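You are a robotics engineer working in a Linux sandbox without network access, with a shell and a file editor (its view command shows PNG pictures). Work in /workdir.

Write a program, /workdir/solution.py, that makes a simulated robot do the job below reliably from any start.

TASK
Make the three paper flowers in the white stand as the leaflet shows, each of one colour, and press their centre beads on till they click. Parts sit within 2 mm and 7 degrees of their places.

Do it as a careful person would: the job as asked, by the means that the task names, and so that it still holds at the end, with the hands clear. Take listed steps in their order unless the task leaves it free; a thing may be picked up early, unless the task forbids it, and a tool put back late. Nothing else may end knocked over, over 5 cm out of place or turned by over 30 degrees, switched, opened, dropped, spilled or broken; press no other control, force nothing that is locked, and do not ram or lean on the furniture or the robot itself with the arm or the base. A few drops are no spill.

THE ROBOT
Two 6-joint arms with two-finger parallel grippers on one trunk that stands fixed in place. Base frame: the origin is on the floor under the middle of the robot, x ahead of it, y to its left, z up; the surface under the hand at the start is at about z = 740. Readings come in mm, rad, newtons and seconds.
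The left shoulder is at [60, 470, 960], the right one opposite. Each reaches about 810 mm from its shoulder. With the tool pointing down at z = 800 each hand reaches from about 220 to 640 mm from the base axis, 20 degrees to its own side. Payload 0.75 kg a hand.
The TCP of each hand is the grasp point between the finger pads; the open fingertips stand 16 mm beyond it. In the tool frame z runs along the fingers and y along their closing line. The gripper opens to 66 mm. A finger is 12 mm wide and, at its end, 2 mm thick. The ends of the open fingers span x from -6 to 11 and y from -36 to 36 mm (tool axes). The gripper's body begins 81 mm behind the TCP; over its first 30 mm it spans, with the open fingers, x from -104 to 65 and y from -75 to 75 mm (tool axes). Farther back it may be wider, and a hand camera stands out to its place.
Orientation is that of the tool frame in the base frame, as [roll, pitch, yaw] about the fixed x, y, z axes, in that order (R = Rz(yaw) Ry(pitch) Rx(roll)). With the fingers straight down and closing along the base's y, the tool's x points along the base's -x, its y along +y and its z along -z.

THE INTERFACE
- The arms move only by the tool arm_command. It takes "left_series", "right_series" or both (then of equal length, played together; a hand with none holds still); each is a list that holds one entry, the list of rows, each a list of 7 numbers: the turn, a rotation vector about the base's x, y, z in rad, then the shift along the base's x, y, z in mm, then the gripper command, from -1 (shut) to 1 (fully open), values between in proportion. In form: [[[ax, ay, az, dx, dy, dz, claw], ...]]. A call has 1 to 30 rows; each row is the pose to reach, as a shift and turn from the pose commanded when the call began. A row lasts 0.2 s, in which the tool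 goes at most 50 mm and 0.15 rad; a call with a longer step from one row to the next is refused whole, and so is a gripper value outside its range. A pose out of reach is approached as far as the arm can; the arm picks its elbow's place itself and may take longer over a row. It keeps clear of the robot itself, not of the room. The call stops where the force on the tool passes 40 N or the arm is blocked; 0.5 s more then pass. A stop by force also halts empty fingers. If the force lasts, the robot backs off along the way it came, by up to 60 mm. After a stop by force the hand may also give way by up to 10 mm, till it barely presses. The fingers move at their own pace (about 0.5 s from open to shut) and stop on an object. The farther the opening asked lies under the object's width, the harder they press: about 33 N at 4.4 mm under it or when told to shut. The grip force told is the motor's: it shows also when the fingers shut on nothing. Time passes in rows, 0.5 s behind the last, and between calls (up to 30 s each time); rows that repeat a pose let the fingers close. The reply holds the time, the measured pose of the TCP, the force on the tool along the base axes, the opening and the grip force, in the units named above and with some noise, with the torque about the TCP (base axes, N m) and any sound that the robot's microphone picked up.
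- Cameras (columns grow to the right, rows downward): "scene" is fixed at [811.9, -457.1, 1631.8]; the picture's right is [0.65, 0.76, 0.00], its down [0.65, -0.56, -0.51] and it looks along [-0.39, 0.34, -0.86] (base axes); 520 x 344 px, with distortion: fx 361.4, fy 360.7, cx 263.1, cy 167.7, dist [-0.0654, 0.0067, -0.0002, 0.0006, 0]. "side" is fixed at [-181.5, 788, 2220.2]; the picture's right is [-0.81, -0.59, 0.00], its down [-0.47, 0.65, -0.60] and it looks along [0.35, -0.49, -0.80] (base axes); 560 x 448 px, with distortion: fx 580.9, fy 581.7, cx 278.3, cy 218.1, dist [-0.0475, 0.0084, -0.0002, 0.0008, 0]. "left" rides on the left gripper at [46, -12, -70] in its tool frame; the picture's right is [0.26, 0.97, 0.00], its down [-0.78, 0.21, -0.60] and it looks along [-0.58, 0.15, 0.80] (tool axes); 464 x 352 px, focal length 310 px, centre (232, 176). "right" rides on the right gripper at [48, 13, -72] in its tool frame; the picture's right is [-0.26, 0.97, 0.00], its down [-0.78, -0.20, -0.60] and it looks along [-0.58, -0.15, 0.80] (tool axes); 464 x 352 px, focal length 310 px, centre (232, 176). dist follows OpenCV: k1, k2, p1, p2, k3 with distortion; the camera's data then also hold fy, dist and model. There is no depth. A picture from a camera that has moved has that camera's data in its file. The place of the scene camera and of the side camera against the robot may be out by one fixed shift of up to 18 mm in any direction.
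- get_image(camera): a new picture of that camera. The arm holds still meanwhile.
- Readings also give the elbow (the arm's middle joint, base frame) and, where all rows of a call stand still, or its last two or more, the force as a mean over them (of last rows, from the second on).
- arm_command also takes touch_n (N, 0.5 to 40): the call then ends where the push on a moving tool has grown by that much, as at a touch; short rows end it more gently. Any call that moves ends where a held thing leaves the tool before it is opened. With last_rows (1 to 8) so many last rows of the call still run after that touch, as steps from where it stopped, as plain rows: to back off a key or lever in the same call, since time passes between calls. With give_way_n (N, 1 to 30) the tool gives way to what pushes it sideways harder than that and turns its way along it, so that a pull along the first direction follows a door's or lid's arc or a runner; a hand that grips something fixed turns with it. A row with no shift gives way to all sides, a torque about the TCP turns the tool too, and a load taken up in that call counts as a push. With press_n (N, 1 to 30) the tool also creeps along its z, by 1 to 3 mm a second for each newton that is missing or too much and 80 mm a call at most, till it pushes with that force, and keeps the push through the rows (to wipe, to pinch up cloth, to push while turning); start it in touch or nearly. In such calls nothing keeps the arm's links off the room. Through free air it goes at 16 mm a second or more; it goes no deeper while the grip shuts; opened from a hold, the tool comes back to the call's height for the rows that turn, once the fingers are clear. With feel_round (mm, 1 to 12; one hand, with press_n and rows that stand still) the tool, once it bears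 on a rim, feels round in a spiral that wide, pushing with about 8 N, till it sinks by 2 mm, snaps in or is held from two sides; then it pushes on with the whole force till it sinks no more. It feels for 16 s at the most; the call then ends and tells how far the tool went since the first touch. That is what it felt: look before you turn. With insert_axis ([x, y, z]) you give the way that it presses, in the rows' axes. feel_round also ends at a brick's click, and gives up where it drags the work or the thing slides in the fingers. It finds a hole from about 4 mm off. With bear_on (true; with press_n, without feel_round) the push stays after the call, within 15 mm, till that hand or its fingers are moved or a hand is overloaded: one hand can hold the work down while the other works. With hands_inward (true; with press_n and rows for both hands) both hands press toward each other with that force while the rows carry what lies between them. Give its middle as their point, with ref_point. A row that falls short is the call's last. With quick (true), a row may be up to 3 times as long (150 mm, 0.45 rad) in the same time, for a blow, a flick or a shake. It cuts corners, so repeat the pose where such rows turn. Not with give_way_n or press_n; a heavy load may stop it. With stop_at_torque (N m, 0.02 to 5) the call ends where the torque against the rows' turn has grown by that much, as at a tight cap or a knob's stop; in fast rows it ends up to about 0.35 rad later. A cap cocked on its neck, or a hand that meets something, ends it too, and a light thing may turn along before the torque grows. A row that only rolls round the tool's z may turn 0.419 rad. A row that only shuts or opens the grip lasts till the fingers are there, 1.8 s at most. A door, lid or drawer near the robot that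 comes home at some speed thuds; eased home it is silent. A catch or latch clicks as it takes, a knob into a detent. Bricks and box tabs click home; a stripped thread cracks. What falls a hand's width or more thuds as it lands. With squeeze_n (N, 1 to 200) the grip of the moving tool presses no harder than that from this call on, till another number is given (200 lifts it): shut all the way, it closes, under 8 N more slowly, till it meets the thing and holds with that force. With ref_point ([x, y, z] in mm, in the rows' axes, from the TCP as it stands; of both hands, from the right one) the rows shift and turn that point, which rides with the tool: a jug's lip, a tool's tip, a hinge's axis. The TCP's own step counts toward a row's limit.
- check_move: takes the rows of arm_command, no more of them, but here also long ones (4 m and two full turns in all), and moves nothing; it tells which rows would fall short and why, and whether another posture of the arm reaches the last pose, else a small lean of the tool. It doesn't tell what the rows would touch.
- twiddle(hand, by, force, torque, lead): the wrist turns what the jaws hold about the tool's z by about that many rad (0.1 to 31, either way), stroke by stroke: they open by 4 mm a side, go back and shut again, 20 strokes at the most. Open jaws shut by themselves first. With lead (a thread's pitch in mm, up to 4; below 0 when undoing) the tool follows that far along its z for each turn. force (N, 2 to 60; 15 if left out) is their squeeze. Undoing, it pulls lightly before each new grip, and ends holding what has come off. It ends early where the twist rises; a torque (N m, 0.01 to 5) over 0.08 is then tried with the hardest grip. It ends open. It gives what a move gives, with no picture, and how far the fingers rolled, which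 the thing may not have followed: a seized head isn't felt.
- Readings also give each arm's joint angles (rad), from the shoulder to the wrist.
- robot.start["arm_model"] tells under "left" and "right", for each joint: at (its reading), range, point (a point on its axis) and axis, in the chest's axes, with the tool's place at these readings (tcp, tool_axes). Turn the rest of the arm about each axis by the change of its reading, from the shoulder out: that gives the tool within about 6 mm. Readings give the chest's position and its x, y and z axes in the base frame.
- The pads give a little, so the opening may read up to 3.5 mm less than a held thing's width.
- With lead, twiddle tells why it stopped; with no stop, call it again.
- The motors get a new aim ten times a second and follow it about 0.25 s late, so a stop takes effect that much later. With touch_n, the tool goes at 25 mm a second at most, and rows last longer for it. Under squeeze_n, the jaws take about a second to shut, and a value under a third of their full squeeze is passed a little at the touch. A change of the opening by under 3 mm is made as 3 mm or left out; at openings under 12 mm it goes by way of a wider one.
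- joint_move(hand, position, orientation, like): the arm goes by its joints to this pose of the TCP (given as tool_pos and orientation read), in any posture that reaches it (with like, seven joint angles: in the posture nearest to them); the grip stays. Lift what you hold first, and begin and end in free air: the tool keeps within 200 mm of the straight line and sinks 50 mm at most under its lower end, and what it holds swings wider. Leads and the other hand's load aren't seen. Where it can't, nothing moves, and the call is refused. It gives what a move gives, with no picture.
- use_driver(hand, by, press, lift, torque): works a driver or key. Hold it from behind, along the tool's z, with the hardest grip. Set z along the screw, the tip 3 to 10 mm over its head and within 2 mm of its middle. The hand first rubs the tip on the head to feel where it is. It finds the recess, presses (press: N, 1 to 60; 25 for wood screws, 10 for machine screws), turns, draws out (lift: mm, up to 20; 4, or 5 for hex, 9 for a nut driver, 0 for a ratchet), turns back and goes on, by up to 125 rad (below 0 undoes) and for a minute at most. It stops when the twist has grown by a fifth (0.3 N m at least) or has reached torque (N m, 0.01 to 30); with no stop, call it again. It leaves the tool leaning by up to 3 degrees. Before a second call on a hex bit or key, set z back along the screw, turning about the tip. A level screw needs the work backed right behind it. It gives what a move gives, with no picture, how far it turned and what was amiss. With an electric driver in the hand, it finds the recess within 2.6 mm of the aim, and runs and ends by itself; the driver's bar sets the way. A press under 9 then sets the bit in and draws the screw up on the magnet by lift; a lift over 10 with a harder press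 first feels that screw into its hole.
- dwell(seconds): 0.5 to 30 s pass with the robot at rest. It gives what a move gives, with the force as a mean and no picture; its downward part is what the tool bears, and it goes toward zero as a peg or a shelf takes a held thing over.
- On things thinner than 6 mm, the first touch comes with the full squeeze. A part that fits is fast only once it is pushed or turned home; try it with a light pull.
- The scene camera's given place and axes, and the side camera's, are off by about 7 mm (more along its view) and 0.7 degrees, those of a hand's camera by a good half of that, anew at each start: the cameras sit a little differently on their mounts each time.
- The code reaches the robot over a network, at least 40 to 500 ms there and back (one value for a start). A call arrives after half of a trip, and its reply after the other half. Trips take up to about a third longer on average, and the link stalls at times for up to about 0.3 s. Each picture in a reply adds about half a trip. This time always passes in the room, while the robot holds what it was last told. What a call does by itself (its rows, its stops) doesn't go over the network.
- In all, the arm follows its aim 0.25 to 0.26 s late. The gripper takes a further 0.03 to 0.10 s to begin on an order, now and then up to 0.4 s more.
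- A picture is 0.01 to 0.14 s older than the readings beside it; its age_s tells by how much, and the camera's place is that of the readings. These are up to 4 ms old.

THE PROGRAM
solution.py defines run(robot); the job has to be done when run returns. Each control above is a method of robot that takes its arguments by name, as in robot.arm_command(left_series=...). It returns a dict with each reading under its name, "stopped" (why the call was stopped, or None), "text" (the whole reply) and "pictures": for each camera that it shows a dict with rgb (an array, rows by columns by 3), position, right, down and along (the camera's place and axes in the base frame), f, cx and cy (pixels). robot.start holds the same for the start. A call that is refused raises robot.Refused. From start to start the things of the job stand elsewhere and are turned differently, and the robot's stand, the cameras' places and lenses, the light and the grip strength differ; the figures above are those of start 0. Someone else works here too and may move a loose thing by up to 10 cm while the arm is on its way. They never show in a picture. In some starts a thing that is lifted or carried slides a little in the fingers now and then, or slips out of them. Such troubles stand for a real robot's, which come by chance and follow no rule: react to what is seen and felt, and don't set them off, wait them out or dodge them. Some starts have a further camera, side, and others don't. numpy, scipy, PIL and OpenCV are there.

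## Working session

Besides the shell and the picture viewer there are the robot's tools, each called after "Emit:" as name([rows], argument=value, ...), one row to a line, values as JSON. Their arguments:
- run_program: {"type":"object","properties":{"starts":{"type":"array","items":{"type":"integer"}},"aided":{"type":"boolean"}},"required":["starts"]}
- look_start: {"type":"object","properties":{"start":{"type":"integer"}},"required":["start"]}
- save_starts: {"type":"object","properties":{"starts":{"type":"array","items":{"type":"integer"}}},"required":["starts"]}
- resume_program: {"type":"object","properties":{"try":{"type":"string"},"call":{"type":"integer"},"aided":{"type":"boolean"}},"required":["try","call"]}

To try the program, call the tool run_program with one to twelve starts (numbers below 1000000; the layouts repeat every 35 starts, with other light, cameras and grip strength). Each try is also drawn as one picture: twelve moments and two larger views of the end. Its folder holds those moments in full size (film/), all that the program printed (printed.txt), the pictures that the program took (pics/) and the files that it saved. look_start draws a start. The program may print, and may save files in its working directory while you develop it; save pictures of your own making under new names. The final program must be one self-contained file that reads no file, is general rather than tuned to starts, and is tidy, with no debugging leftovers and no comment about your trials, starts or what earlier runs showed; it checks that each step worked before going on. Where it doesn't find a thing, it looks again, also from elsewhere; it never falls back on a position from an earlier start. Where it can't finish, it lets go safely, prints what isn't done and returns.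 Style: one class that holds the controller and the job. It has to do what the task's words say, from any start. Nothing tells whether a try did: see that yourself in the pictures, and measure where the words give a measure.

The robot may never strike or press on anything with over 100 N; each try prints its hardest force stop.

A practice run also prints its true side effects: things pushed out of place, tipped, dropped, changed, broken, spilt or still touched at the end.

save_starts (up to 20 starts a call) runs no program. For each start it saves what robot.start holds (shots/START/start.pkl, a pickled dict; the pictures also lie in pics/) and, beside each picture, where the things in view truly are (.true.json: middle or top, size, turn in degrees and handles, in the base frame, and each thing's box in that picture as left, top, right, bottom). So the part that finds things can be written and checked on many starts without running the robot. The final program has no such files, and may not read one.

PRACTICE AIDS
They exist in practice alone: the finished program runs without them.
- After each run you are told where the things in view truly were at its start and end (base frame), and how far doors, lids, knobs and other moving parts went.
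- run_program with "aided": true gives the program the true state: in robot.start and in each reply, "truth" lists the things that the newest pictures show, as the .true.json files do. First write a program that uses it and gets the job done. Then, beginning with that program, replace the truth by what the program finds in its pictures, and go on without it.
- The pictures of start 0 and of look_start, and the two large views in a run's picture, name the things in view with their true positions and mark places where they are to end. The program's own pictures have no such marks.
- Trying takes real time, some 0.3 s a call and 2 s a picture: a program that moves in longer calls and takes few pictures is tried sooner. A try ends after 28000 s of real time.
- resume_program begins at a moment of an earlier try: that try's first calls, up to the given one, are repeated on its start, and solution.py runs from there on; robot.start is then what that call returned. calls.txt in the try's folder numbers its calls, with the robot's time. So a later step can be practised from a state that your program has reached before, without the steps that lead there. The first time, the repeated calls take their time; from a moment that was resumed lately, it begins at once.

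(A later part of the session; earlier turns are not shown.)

```bash
cd /workdir; cat src/a_geometry.py; cat dev/off.py dev/ed.py dev/seg.sh dev/lg.py
```

```text
"""Assembles the three paper flowers in their stand.

Lengths are in mm and angles in rad; a pose is a 4 x 4 matrix in the base frame.
"""
from collections import Counter
from itertools import chain, product
from types import SimpleNamespace as Record

import cv2
import numpy as np
from scipy.optimize import least_squares, linear_sum_assignment
from scipy.spatial import ConvexHull
from scipy.spatial.distance import cdist
from scipy.spatial.transform import Rotation

# ---------------------------------------------------------------- the robot

SIDES = ("left", "right")
OTHER = {"left": "right", "right": "left"}
MIRROR = {"left": 1.0, "right": -1.0}
SHOULDER = {side: np.array([60.0, 470.0 * MIRROR[side], 960.0]) for side in SIDES}
LINKS = np.array([305.85, 300.0, 199.75])
ELBOW_KINK = np.arctan2(59.55, 300)
TOOL_AXES = np.array([[0.0, 0.0, 1.0], [0.0, 1.0, 0.0], [-1.0, 0.0, 0.0]])
UP = np.array([0.0, 0.0, 1.0])
OPEN = 66.0
TABLE_Z = 740.0
BOARD_Z = 748.0
# The joint angles that are used: short of the stops, of a straight elbow and of a straight wrist.
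JOINT_LOW = np.array([-2.0, -2.4, 0.36, -2.0, 0.28, -2.98])
JOINT_HIGH = np.array([2.0, -0.175, 2.6, 2.0, 2.12, 2.98])
# By how much these ranges may be widened at need.
JOINT_SLACK = np.array([0.12, 0.015, 0.12, 0.12, 0.06, 0.06])
# The upper front edge of the robot's own stand, which it won't bring a hand close to.
BODY_EDGE = np.array([173.0, 0.0, 834.0])
# How stiff the joints are, in N m a rad.
STIFFNESS = np.array([43.0, 265.0, 227.0, 10.0, 37.0, 10.0])


def rotation(axis, angle):
    """Rotation matrices about the x (0), y (1) or z (2) axis."""
    angle = np.asarray(angle, float)
    i, j = (axis + 1) % 3, (axis + 2) % 3
    matrix = np.zeros(angle.shape + (3, 3))
    matrix[..., axis, axis] = 1
    matrix[..., i, i] = matrix[..., j, j] = np.cos(angle)
    matrix[..., j, i] = np.sin(angle)
    matrix[..., i, j] = -np.sin(angle)
    return matrix


def turn(vector):
    return Rotation.from_rotvec(vector).as_matrix()


def turn_between(start, end):
    """The rotation vector that takes one pose's orientation to another's."""
    return Rotation.from_matrix(end[:3, :3] @ start[:3, :3].T).as_rotvec()


def frame(position=(0.0, 0.0, 0.0), axes=np.eye(3)):
    position, axes = np.asarray(position, float), np.asarray(axes, float)
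    pose = np.zeros(np.broadcast_shapes(position.shape[:-1], axes.shape[:-2]) + (4, 4))
    pose[..., :3, :3], pose[..., :3, 3], pose[..., 3, 3] = axes, position, 1
    return pose


def invert(pose):
    axes = np.swapaxes(pose[..., :3, :3], -1, -2)
    return frame(-(axes @ pose[..., :3, 3:])[..., 0], axes)


def apply(pose, points):
    points = np.asarray(points, float)
    if points.ndim == 1:
        return pose[..., :3, :3] @ points + pose[..., :3, 3]
    return points @ np.swapaxes(pose[..., :3, :3], -1, -2) + pose[..., None, :3, 3]


def shifted(pose, shift):
    return frame(pose[..., :3, 3] + shift, pose[..., :3, :3])


def length(vectors):
    return np.linalg.norm(vectors, axis=-1)


def unit(vectors):
    return vectors / length(vectors)[..., None]


def wrap(angle, period=2 * np.pi):
    return (angle + period / 2) % period - period / 2


def in_rows(start, poses):
    """The poses, with more between those that lie too far apart for one row."""
    rows = [start]
    for pose in poses:
        last = rows[-1]
        way, swing = pose[:3, 3] - last[:3, 3], turn_between(last, pose)
        shares = np.linspace(0, 1, int(max(length(way) / 49, length(swing) / 0.149)) + 2)[1:]
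        rows += [frame(last[:3, 3] + share * way, turn(share * swing) @ last[:3, :3]) for share in shares]
    return rows[1:]


def heading(vector):
    return np.arctan2(vector[..., 1], vector[..., 0])


def leaning(azimuth, tilt):
    """Tool axes with the fingers tilted toward the azimuth and the camera on their upper side."""
    return rotation(2, azimuth) @ rotation(1, -np.asarray(tilt)) @ np.diag([1.0, -1.0, -1.0])


def looks_down(poses):
    """Whether the hand's camera sees the things between the fingers from above."""
    return poses[..., 2, :3] @ [-0.6, 0.0, 0.8] < -0.55


def forward(side, joints, links=LINKS):
    """The tool's pose for waist, shoulder, elbow, forearm roll, wrist pitch and tool roll."""
    q = np.moveaxis(np.asarray(joints, float), -1, 0)
    waist = rotation(2, q[0])
    upper, fore = waist @ rotation(1, q[1]), waist @ rotation(1, q[1] + q[2])
    axes = fore @ rotation(0, q[3]) @ rotation(1, q[4]) @ rotation(0, q[5]) @ TOOL_AXES
    reach = links[0] * upper[..., 0] + links[1] * fore[..., 0] + links[2] * axes[..., 2]
    return frame(SHOULDER[side] + reach, axes)


def inverse(side, pose, links=LINKS):
    """Joint angles for a pose; one that is out of reach gives a straight elbow."""
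    wrist = pose[..., :3, 3] - links[2] * pose[..., :3, 2] - SHOULDER[side]
    cosine = (length(wrist) ** 2 - links[0] ** 2 - links[1] ** 2) / (2 * links[0] * links[1])
    bend = np.arccos(np.clip(cosine, -1, 1))
    rise = (np.arctan2(wrist[..., 2], length(wrist[..., :2]))
            + np.arctan2(links[1] * np.sin(bend), links[0] + links[1] * np.cos(bend)))
    fore = rotation(2, heading(wrist)) @ rotation(1, bend - rise)
    m = np.swapaxes(fore, -1, -2) @ pose[..., :3, :3] @ TOOL_AXES.T
    return np.stack([heading(wrist), -rise, bend, np.arctan2(m[..., 1, 0], -m[..., 2, 0]),
                     np.arccos(np.clip(m[..., 0, 0], -1, 1)), np.arctan2(m[..., 0, 1], m[..., 0, 2])], -1)


def joint_readings(side, q):
    """The robot's own seven joint readings for the six angles used here."""
    sign = -MIRROR[side]
    return [float(a) for a in (sign * q[0], q[1] + np.pi / 2 - ELBOW_KINK, 0, q[2] + ELBOW_KINK,
                               sign * q[3], q[4], sign * q[5])]


def jacobian(side, joints):
    """How the tool's place (3) and orientation (3) change with each joint."""
    here, nudged = forward(side, joints), forward(side, joints + 1e-5 * np.eye(6))
    turns = Rotation.from_matrix(nudged[:, :3, :3] @ here[:3, :3].T).as_rotvec()
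    return np.c_[nudged[:, :3, 3] - here[:3, 3], turns].T / 1e-5


def give_under(side, joints, point, force):
    """By how much the joints fall behind their commands when a point of the tool exerts a force."""
    lever = jacobian(side, joints)
    lever = lever[:3] + np.cross(lever[3:].T, forward(side, joints)[:3, :3] @ point).T
    return force @ lever / 1000 / STIFFNESS


def read_joints(reply, side):
    """The six joint angles, with their coarse steps filled in from the tool's finer position."""
    a, sign = reply[side + "_joint angles"], -MIRROR[side]
    joints = np.array([sign * a[0], a[1] - np.pi / 2 + ELBOW_KINK, a[3] - ELBOW_KINK, sign * a[4], a[5], sign * a[6]])
    gap = reply[side + "_tool_pos"] - forward(side, joints)[:3, 3]
    return joints + np.linalg.pinv(jacobian(side, joints)[:3], 1e-3) @ gap


def strain(joints, slack=0.0):
    """Grows as a posture nears the end of what the arm does well; infinite beyond it and a share of the slack."""
    spare = np.minimum(joints - JOINT_LOW, JOINT_HIGH - joints)
    cost = np.exp(-np.maximum(spare, -JOINT_SLACK) / [0.1, 0.04, 0.15, 0.5, 0.15, 0.05]).sum(-1)
    return np.where((spare + slack * JOINT_SLACK).min(-1) > 0, cost, np.inf)


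def within_reach(side, pose, reach=585.0):
    """The pose, drawn back toward the shoulder till the wrist is within a reach of it."""
    wrist = pose[:3, 3] - LINKS[2] * pose[:3, 2] - SHOULDER[side]
    excess = length(wrist[:2]) - np.sqrt(reach ** 2 - wrist[2] ** 2)
    return shifted(pose, -max(excess, 0) * unit(wrist * [1, 1, 0]))


def joint_loads(side, joints):
    """By how much the arm's weight makes each joint lead its command, and how much friction can add or take."""
    fore = LINKS[1] * np.cos(joints[1] + joints[2])
    wrist = fore + LINKS[0] * np.cos(joints[1])
    sag = [0, 0.0366 * wrist, 0.0247 * fore, 0, 0, 0] - jacobian(side, joints)[2] * [0, 0.0052, 0.0106, 0.032, 0.0233, 0]
    return sag / 1000, np.array([4.5, 2.7 + 0.0208 * wrist, 8.2, 2.0, 2.1, 4.8]) / 1000


def after_friction(joints, commands, band, seconds):
    """Where joints with dry friction come to rest under new commands: the mean and the variance.

    A joint sticks, and only creeps, while its lead over the command is within the band.
    """
    middle, half = band.mean(0), (band[1] - band[0]) / 2
    pull = joints - commands - middle
    slips = 0.5 + 0.5 * np.tanh((np.abs(pull) - 1.2 * half) / (0.05 * half + 0.0014))
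    stuck, slid = pull * np.exp(-seconds / 20), np.sign(pull) * half * np.exp(-max(seconds - 1.2, 0) / 20)
    scatter = np.array([1.1, 1.5, 2.2, 1.0, 1.2, 1.5]) / 1000
    return (commands + middle + stuck + slips * (slid - stuck),
            slips * scatter ** 2 + slips * (1 - slips) * (slid - stuck) ** 2)
import sys,glob,pickle,time,json,os
os.environ['OMP_NUM_THREADS']='1'; os.environ['OPENBLAS_NUM_THREADS']='1'
_f='/tmp/all%d.py'%os.getuid(); _s=''.join(open(f).read() for f in sorted(glob.glob('/workdir/src/[a-y]*.py'))+['/workdir/dev/rec.py']); open(_f,'w').write(_s); exec(compile(_s,_f,'exec'))
sys.path.insert(0,'/workdir/dev'); from mont import mont; from plot import plot; from lay import layout
np.set_printoptions(precision=2,suppress=True,linewidth=220); cv2.setNumThreads(1)
def bgr(shot,g=0.8): return (np.clip(shot.image*0.85,0,1)**g*255).astype(np.uint8)[...,::-1].copy()
def outline(im,shot,shape,pose,col=(0,0,255),s=1):
    a=render(shot,shape,pose,(0,0,464,352),0.5); a=cv2.resize(a,None,fx=s,fy=s,interpolation=cv2.INTER_LINEAR)
    c,_=cv2.findContours((a>.5).astype(np.uint8),cv2.RETR_LIST,cv2.CHAIN_APPROX_NONE); cv2.drawContours(im,c,-1,col,1)
def loadF(st,path=None):
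    F=Florist.__new__(Florist); F.__dict__=pickle.load(open(path or f'/tmp/F{st}.pkl','rb')); return F
def stateF(run,call='end'): return _restore('/workdir/runs/'+run,call)
class _Shots:
    def __init__(s,S): s.S=S
    def __len__(s): return len(s.S)
    def __getitem__(s,i):
        x=Record(**vars(s.S[i])); x.masks={}
        if x.image.ndim<3: x.image=(cv2.imdecode(x.image,1)/x.white).astype(np.float32); x.clear=np.unpackbits(x.clear).reshape(352,464)>0
        else: x.image=x.image.astype(np.float32)
        return x
def shots_of(run): return _Shots(pickle.load(open(f'/workdir/runs/{run}/shots.pkl','rb')))
def log_of(run): return pickle.load(open(f'/workdir/runs/{run}/log.pkl','rb'))
def rectify(s,T,xr,yr,k=8,gamma=0.8):
    xs=np.arange(*xr,1/k); ys=np.arange(*yr,1/k); P=np.dstack([*np.meshgrid(xs,ys),np.zeros((len(ys),len(xs)))])
    px=project(s,apply(T,P)).astype(np.float32); return cv2.remap(bgr(s,gamma),px[...,0],px[...,1],cv2.INTER_CUBIC)
def newF(st):
    """the state after the survey of one of the recorded starts, in the present form"""
    G=loadF(st,f'/workdir/states/G{st}.pkl'); F=Florist(Record(start=pickle.load(open(f'/workdir/shots/{st}/start.pkl','rb'))))
    F.overview=G.overview
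    for h,a in F.arms.items():
        for k in ('mount','white','aim','grip','synced','parked','errors','model','joints','opening'): setattr(a,k,getattr(G.arms[h],k))
        a.shot=[s for s in F.overview if s.side==h][-1]
    F.reply=G.reply; F.rounds=1; F.find_furniture(); F.stand.pose=G.stand.pose; F.stand.sure=True
    if F.stand.pose[1,0]<0: F.stand.pose=F.stand.pose@frame(axes=rotation(2,np.pi))
    F.spot_parts(F.parts,F.overview); F.robot=None
    return F

def modern(F):
    F.__dict__.pop('laid',None)
    for p in F.parts: p.placed=p.placed or None; p.clicked=False; p.miss=0.0; p.misses=0
    F.steps=[Record(kind=k,flower=f,patience=PATIENCE) for k,f in [("card",None),*((k,f) for k in STACK for f in F.flowers)]]
    return F
def loadS(st):
    F=modern(loadF(st,f'/workdir/states/S{st}.pkl'))
    for x in F.overview+[a.shot for a in F.arms.values()]: x.image=x.image.astype(np.float32)
    return F
def sub(f,*pairs):
    f='/workdir/src/'+f+'.py'; s=open(f).read()
    for a,b in pairs:
        assert s.count(a)==1,(f,a,s.count(a))
        s=s.replace(a,b)
    open(f,'w').write(s)
def between(f,a,b,new):
    f='/workdir/src/'+f+'.py'; s=open(f).read(); assert s.count(a)==1,(a,s.count(a)); i=s.index(a); j=s.index(b,i) if b else len(s); open(f,'w').write(s[:i]+new+s[j:])
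#!/bin/bash
# seg.sh run from to : the trace between two calls
awk -v a=$2 -v b=$3 '/^== call/{on=($3>=a && $3<=b)} on' /workdir/runs/$1/trace.txt | grep -v "^travel" | cut -c1-${W:-170}
"""lg.py run side from to: the calls"""
exec(open('/workdir/dev/off.py').read())
run,side,a,b=sys.argv[1],sys.argv[2],int(sys.argv[3]),int(sys.argv[4])
L=pickle.load(open(f'/workdir/runs/{run}/log.pkl','rb'))[1]
for i in range(a-1,b):
    n,k,r=L[i]
    if n=='get_image': print(i+1,'pic'); continue
    rows=k.get(side+'_series',[[None]])[0]
    print(i+1,n[:3],len(rows),None if rows[-1] is None else (np.round(rows[-1][3:6],1),round((rows[-1][6]+1)*33,1)),k.get('squeeze_n'),'pos',r[side+'_tool_pos'],'open',r[side+'_grip_width'],'gf',r[side+'_grasp_force'],'F',r[side+'_ft_force'])
```

```bash
cd /workdir; grep -n "^def \|^[A-Z_]* =" src/c1_vision.py src/c2_find.py; ls runs/031_start41 ; du -sh runs; df -h /workdir | tail -1
```

```text
src/c1_vision.py:4:def blur(image, sigma):
src/c1_vision.py:8:def grow(mask, pixels):
src/c1_vision.py:14:def white_of(pictures):
src/c1_vision.py:21:def colour_mask(shot, colour):
src/c1_vision.py:34:def blobs(mask, least):
src/c1_vision.py:41:def project(shot, points):
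src/c1_vision.py:46:def rays(shot, pixels):
src/c1_vision.py:51:def on_level(shot, pixels, height):
src/c1_vision.py:57:def scale_at(shot, point):
src/c1_vision.py:62:def window(shot, points, margin):
src/c1_vision.py:69:def crop(image, box):
src/c1_vision.py:73:def render(shot, shape, pose, box, sigma=1.0):
src/c1_vision.py:91:def unmix(image, model, clear):
src/c1_vision.py:107:def fit(shape, colours, pose, shots, trust=(30.0, 30.0, 0.6, 1.0), stages=(3.0, 1.5, 0, 0)):
src/c1_vision.py:164:def refit(kind, colour, pose, shots, reach=3.0):
src/c1_vision.py:175:def petal_guesses(shot, colour):
src/c1_vision.py:193:def sample(image, pixels, outside=0):
src/c1_vision.py:202:def shown(shot, shape, pose):
src/c1_vision.py:207:def without(shot, *bodies):
src/c1_vision.py:217:def without_moss(shot, card):
src/c2_find.py:6:CELL = 2.0
src/c2_find.py:7:GRID = np.stack(np.meshgrid(np.arange(200, 841, CELL), np.arange(-560, 561, CELL), indexing="ij"), -1)
src/c2_find.py:10:def from_above(shots, picture_of, height):
src/c2_find.py:22:def mean_view(shots, picture_of, height):
src/c2_find.py:28:def votes(shots, colour, height):
src/c2_find.py:32:def edge_view(shots, height):
src/c2_find.py:43:def best_match(maps, pattern, reach, angles, allowed=True):
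src/c2_find.py:60:def outline_pattern(half_u, half_v):
src/c2_find.py:70:def card_pattern(u, v, _):
src/c2_find.py:76:def find_boards(shots):
src/c2_find.py:83:def find_easel(shots):
src/c2_find.py:93:def easel_body(easel):
src/c2_find.py:98:def find_card(shots, height, allowed=True, least=0.45):
src/c2_find.py:104:def dots(shot, size):
src/c2_find.py:111:def find_bare_stand(shots, allowed=True):
src/c2_find.py:126:def find_dressed_stand(shots, allowed):
src/c2_find.py:135:def peaks(values, least, apart, most):
src/c2_find.py:144:def best_views(shots, shape, pose, count=3, least=0.5):
src/c2_find.py:150:def resting(shape, place, axes, floor):
src/c2_find.py:156:def lowest(shape, pose):
src/c2_find.py:160:def lying_guesses(kind):
src/c2_find.py:172:def crossing(shots, colour, place, floor):
src/c2_find.py:180:def mirrored(shape, pose, shot):
src/c2_find.py:189:def fit_loose(kinds, colour, place, floor, shots):
src/c2_find.py:223:def patchiness(shots, colour, floor):
src/c2_find.py:229:def find_loose(shots, colour, kinds, floor, allowed, fair):
src/c2_find.py:250:def plainness(shots):
src/c2_find.py:260:def on_grid(values, points):
src/c2_find.py:265:def block_under(foot):
src/c2_find.py:269:def find_standing_stems(shots):
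src/c2_find.py:277:def logs_at(shot, points):
src/c2_find.py:285:def in_clear(shot, points):
src/c2_find.py:289:def woodenness(logs):
src/c2_find.py:296:def greenness(logs):
src/c2_find.py:303:def search(score, guess, reach, step, axes=np.eye(3)):
src/c2_find.py:313:def find_hole(shot, guess, reach):
src/c2_find.py:324:def find_card_hole(shot, guess, reach, least=0.5):
src/c2_find.py:344:def find_pin(shot, guess, reach):
src/c2_find.py:366:def find_pin_under(shot, pose, hub, guess):
src/c2_find.py:388:def find_spin(shot, kind, guess):
src/c2_find.py:409:def find_petals(shot, kind, colour, seat):
src/c2_find.py:424:def find_bloom(shot, colour, seat):
src/c2_find.py:432:def fit_edges(shot, outline, strength, moved, doubts, reaches, start=0.0):
src/c2_find.py:462:def find_rim(shot, guess):
src/c2_find.py:480:STEM_OUTLINE = np.concatenate([box_corners(*band) for band in (
src/c2_find.py:486:def find_held_stem(shot, guess):
src/c2_find.py:526:def find_swing(shot, guess, way):
src/c2_find.py:545:def stalk_view(shot, pose, *clutter):
base.pkl
calls.txt
film
film.png
log.pkl
marks.pkl
pics
printed.txt
shots.pkl
solution.py
trace.txt
18G	runs
/dev/vda        252G   22G   60G  27% /
```

```bash
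cd /workdir; cat src/c2_find.py | sed -n 1,275p
```

```text
# ---------------------------------------------------------------- finding things

# The table is mapped on a level grid, with x along the rows and y along the columns.
CELL = 2.0
GRID = np.stack(np.meshgrid(np.arange(200, 841, CELL), np.arange(-560, 561, CELL), indexing="ij"), -1)


def from_above(shots, picture_of, height):
    """What each picture shows at the grid's points at one height; NaN where it doesn't show them."""
    views = []
    for shot in shots:
        to_world = np.array([[0, CELL, GRID[0, 0, 0]], [CELL, 0, GRID[0, 0, 1]], [0, 0, height], [0, 0, 1]])
        lens = np.array([[shot.focal, 0, shot.centre[0]], [0, shot.focal, shot.centre[1]], [0, 0, 1]])
        picture = np.where(shot.clear, picture_of(shot), np.nan).astype(np.float32)
        views.append(cv2.warpPerspective(picture, lens @ invert(shot.pose)[:3] @ to_world, GRID.shape[1::-1],
                                         flags=cv2.WARP_INVERSE_MAP | cv2.INTER_LINEAR, borderValue=np.nan))
    return np.array(views)


def mean_view(shots, picture_of, height):
    """The mean of the views from above; it fades to zero where few pictures see."""
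    views = from_above(shots, picture_of, height)
    return (np.nansum(views, 0) / (np.isfinite(views).sum(0) + 0.25)).astype(np.float32)


def votes(shots, colour, height):
    return mean_view(shots, lambda shot: colour_mask(shot, colour), height)


def edge_view(shots, height):
    """The slopes, along x and y, of how much the table looks like white board."""
    def whiteness(shot):
        logs = np.log(blur(shot.image, 1.0) + 0.03)
        return logs[..., 0] - 0.5 * logs[..., 1]

    views = from_above(shots, whiteness, height)
    slopes = [np.clip(np.gradient(views, axis=axis), -0.05, 0.05) / 0.05 for axis in (1, 2)]
    return [(np.nansum(slope, 0) / (np.isfinite(slope).sum(0) + 0.5)).astype(np.float32) for slope in slopes]


def best_match(maps, pattern, reach, angles, allowed=True):
    """The level pose at which a pattern, a function of its own coordinates and its angle, fits the maps best."""
    steps = np.arange(-(reach // CELL), reach // CELL + 1) * CELL
    offsets = np.stack(np.meshgrid(steps, steps, indexing="ij"), -1)

    def attempt(angle):
        kernels = pattern(*np.moveaxis(offsets @ rotation(2, angle)[:2, :2], -1, 0), angle)
        score = sum(cv2.filter2D(values, -1, np.float32(kernel), borderType=cv2.BORDER_CONSTANT)
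                    for values, kernel in zip(maps, kernels))
        cell = np.unravel_index(np.argmax(np.where(allowed, score, -np.inf)), score.shape)
        return score[cell], angle, cell

    coarse = max(map(attempt, angles))[1]
    score, angle, cell = max(map(attempt, coarse + (angles[1] - angles[0]) * np.linspace(-0.6, 0.6, 7)))
    return score, frame([*GRID[cell], 0], rotation(2, angle))


def outline_pattern(half_u, half_v):
    """The inward slopes along the edges of a bright rectangle."""
    def pattern(u, v, angle):
        along_u = -np.sign(u) * np.exp(-((np.abs(u) - half_u) / 3) ** 2) * (np.abs(v) < half_v)
        along_v = -np.sign(v) * np.exp(-((np.abs(v) - half_v) / 3) ** 2) * (np.abs(u) < half_u)
        total = np.abs(along_u).sum() + np.abs(along_v).sum()
        return np.tensordot(rotation(2, angle)[:2, :2], [along_u, along_v], 1) / total
    return pattern


def card_pattern(u, v, _):
    beyond = np.maximum(np.abs(u) - 98, np.abs(v) - 27)
    inside, border = beyond < 0, (beyond > 0) & (beyond < 6)
    return [inside / inside.sum() - 0.5 * border / border.sum()]


def find_boards(shots):
    slopes, angles = edge_view(shots, BOARD_Z), np.radians(np.arange(-15, 16, 1.5))
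    found = [best_match(slopes, outline_pattern(*BOARD_HALF), 190, angles, GRID[..., 1] * MIRROR[side] > 100)
             for side in SIDES]
    return [pose for _, pose in found]


def find_easel(shots):
    """The middle of the leaflet's lower edge, with x pointing into it."""
    def pattern(u, v, angle):
        edge = np.exp(-(u / 4) ** 2) * (np.abs(v) < 205)
        return np.multiply.outer([np.cos(angle), np.sin(angle)], edge / edge.sum())

    allowed = (GRID[..., 0] > 600) & (np.abs(GRID[..., 1]) < 200)
    return best_match(edge_view(shots, TABLE_Z + 3), pattern, 210, np.radians(np.arange(-30, 31, 1.5)), allowed)[1]


def easel_body(easel):
    """The corners of the space that the leaflet and its prop take up."""
    return apply(easel, np.r_[box_corners((-3, 190), (-215, 215), [TABLE_Z]), box_corners((125, 145), (-215, 215), [1005])])


def find_card(shots, height, allowed=True, least=0.45):
    """The pose of the card's upper face if it lies level at that height, else None."""
    score, pose = best_match([votes(shots, "green", height)], card_pattern, 112, np.radians(np.arange(0, 180, 4)), allowed)
    return shifted(pose, height * UP) if score > least else None


def dots(shot, size):
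    """How much darker each pixel is than its surroundings, for spots up to a size in pixels."""
    grey = blur(shot.image.mean(2), 0.7)
    around = cv2.morphologyEx(grey, cv2.MORPH_CLOSE, cv2.getStructuringElement(cv2.MORPH_ELLIPSE, (size | 1,) * 2))
    return 1 - grey / (around + 1e-3)


def find_bare_stand(shots, allowed=True):
    """The stand by its three holes and its outline."""
    def holes(shot):
        return dots(shot, int(16 * shot.focal / (shot.pose[2, 3] - STAND_Z)))

    def pattern(u, v, angle):
        spots = sum(np.exp(-((u - k * PITCH) ** 2 + v ** 2) / 3 ** 2) for k in (-1, 0, 1))
        plain = (np.abs(u) < 95) & (np.abs(v) < 22)
        return [spots / spots.sum() - 3 * plain / plain.sum(), *outline_pattern(*STAND_HALF)(u, v, angle)]

    maps = [mean_view(shots, holes, STAND_Z - 3), *edge_view(shots, STAND_Z)]
    score, pose = best_match(maps, pattern, 116, np.radians(np.arange(0, 180, 3)), allowed)
    return shifted(pose, STAND_Z * UP) if score > 0.35 else None


def find_dressed_stand(shots, allowed):
    """The stand by the card in it, of which the flowers may hide much."""
    def covered(shot):
        return np.any([colour_mask(shot, colour) for colour in COLOURS], 0)

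    bare = [Record(**{**vars(shot), "clear": shot.clear & ~grow(covered(shot), 2), "masks": {}}) for shot in shots]
    return find_card(bare, STAND_Z, allowed, 0.28)


def peaks(values, least, apart, most):
    """The places of a map's highest peaks."""
    values, places = values.copy(), []
    while values.max() > least and len(places) < most:
        places.append(GRID[np.unravel_index(np.argmax(values), values.shape)])
        values[length(GRID - places[-1]) < apart] = 0
    return places


def best_views(shots, shape, pose, count=3, least=0.5):
    """The pictures that show the most of a shape, largest."""
    worth = [shown(shot, shape, pose) ** 4 * scale_at(shot, pose[:3, 3]) for shot in shots]
    return [shots[k] for k in np.argsort(worth)[::-1][:count] if shown(shots[k], shape, pose) > least]


def resting(shape, place, axes, floor):
    """The pose of a shape with its middle over a place and its lowest point on the floor."""
    pose = frame([*place[:2], 0] - axes @ shape.centre, axes)
    return shifted(pose, (floor - lowest(shape, pose)) * UP)


def lowest(shape, pose):
    return apply(pose, shape.points)[:, 2].min()


def lying_guesses(kind):
    """Rounds of orientations that a loose part may have, the likeliest first."""
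    quarters = np.arange(4) * np.pi / 2
    if kind == "bead":
        return [[np.eye(3), *(rotation(2, quarters + 0.4) @ rotation(1, np.pi / 2))]]
    if kind == "stem":
        return [rotation(2, np.arange(16) * np.pi / 8) @ rotation(1, np.pi / 2)]
    spins = rotation(2, np.arange(3) * SIXTH / 3)
    return [spins, [rotation(2, a) @ rotation(1, 0.6) @ spin for a in quarters for spin in spins[:2]],
            [*(rotation(2, np.arange(12) * np.pi / 6) @ rotation(1, 1.4) @ rotation(2, SIXTH / 2)), *(rotation(0, np.pi) @ spins)]]


def crossing(shots, colour, place, floor):
    """The point near a place, a little over a floor, where the pictures agree best on seeing a colour."""
    points = [*place, floor] + box_corners(np.arange(-40, 41, 3), np.arange(-40, 41, 3), np.arange(0, 36, 3))
    seen = np.prod([sample(blur(colour_mask(shot, colour), 9) + 0.1 * ~shot.clear, project(shot, points), 0.1) + 0.02
                    for shot in shots], 0)
    return seen ** 2 @ points / (seen ** 2).sum()


def mirrored(shape, pose, shot):
    """The other pose of a cup, a collar or a lying stem that gives about the same outline in a picture."""
    if shape is SHAPES["stem"]:
        return frame(apply(pose, SHOULDER_Z * UP), side_axes("stem", heading(-pose[:, 2])))
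    rim = (shape.height - 1) * UP
    way = unit(apply(pose, rim) - shot.pose[:3, 3])
    return frame(apply(pose, rim), (np.eye(3) - 2 * np.outer(way, way)) @ pose[:3, :3] * [1, -1, 1]) @ frame(-rim)


def fit_loose(kinds, colour, place, floor, shots):
    """The best fit, as (miss, kind, pose), of a part that lies near a place, any way round.

    The unlikely ways are tried only in close pictures.
    """
    shape, fits = SHAPES[kinds[0]], [(9.0, None, None)]
    close = [shot for shot in shots if length(shot.pose[:3, 3] - [*place, floor]) < 220]
    views = best_views(shots, shape, resting(shape, place, lying_guesses(kinds[0])[0][0], floor), 3, 0.2 if close else 0.5)
    trust = (8.0, 8.0, 0.6, 1e-3 if kinds[0] in ROUND else 1.0)

    def finish(kind, pose, doubt):
        pose, miss = fit(SHAPES[kind], [colour], pose, views, trust, (2, 1.2, 0))
        low = lowest(SHAPES[kind], pose)
        if -19 < low - floor < 25 and not (kind in ROUND and pose[2, 2] < -0.6):
            fits.append((miss + doubt + 0.01 * max(TABLE_Z - 3 - low, 0) * bool(close), kind, pose))
        return pose

    for doubt, guesses in zip((0.0, 0.01, 0.02), lying_guesses(kinds[0])[:3 if close else 2]):
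        best = min(miss for miss, _, _ in fits)
        if not views or best < (0.05 if close else 0.08) or (0.7 < best < 9 and not close):
            break
        starts = [(kind, resting(SHAPES[kind], place, axes, floor)) for kind in kinds for axes in guesses]
        if close and doubt:
            middle = crossing(close, colour, place, floor)
            starts = [(kind, shifted(pose, middle - apply(pose, SHAPES[kind].centre))) for kind, pose in starts]
        tries = [(*fit(SHAPES[kind], [colour], pose, views[:2], trust, (6, 2.5) if close and doubt else (2.5,)), kind)
                 for kind, pose in starts]
        for pose, _, kind in sorted(tries, key=lambda attempt: attempt[1])[:3 if kinds[0] in ROUND else 2]:
            pose = finish(kind, pose, doubt)
            if kind == "stem" or (close and kind != "bead"):
                finish(kind, mirrored(SHAPES[kind], pose, views[0]), max(doubt, 0.01))
    return min(fits, key=lambda attempt: attempt[0])


def patchiness(shots, colour, floor):
    """For each point of the grid, how much it looks like a part of some colour that lies on a floor."""
    seen = votes(shots, colour, floor + 7)
    return blur(seen, 2) - blur(seen, 9) if colour == "brown" else blur(seen, 7 / CELL)


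def find_loose(shots, colour, kinds, floor, allowed, fair):
    """Parts of one colour, one for each of the kinds, that lie at about a floor's height, as (miss, kind, pose)."""
    found, kinds = [], list(kinds)
    likely = patchiness(shots, colour, floor) * allowed
    for _ in range(len(kinds) + 3):
        if not kinds or likely.max() < 0.1:
            break
        peak = np.unravel_index(np.argmax(likely), likely.shape)
        patches = cv2.connectedComponents((likely > 0.5 * likely[peak]).astype(np.uint8))[1]
        place = GRID[patches == patches[peak]].mean(0) if "stem" in kinds else GRID[peak]
        miss, kind, pose = fit_loose(sorted(set(kinds)), colour, place, floor, shots)
        print('loose', colour, place, floor, kind, round(float(miss), 3), kind and _p(pose))  # DEBUG
        likely[length(GRID - GRID[peak]) < 20] = 0
        if miss < fair:
            found.append((miss, kind, pose))
            kinds.remove(kind)
            for *spot, _, radius in as_balls(kind, pose):
                likely[length(GRID - spot) < radius + 12] = 0
    return found


def plainness(shots):
    """For each point of the grid, how far the table round it is bare and flat."""
    def smoothness(shot):
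        slopes = np.array(np.gradient(np.log(blur(shot.image, 1.0) + 0.03), axis=(0, 1)))
        return 1 - np.minimum(np.sqrt((slopes ** 2).sum((0, 3))) / 0.08, 1)

    plain = np.pad(mean_view(shots, smoothness, (TABLE_Z + BOARD_Z) / 2) > 0.6, 1)
    return CELL * cv2.distanceTransform(plain.astype(np.uint8), cv2.DIST_L2, 5)[1:-1, 1:-1]


def on_grid(values, points):
    """A map's values under some points."""
    return sample(values, (points[..., 1::-1] - GRID[0, 0, ::-1]) / CELL)


def block_under(foot):
    return foot[:3, 3] * [1, 1, 0] + box_corners((-12, 12), (-12, 12), (BOARD_Z, BOARD_Z + BLOCK))


def find_standing_stems(shots):
    """Stems that stand in their blocks."""
    shaft = np.mean([votes(shots, "green", BOARD_Z + height) for height in (35, 50, 65, 80, 92)], 0)
    block = blur(votes(shots, "wood", BOARD_Z + BLOCK - 4), 3)
    seen = (blur(shaft, 0.7) - blur(shaft, 4)) * (block > 0.15)
    return [frame([*place, BOARD_Z]) for place in peaks(seen, 0.28, 25, 3)]
```

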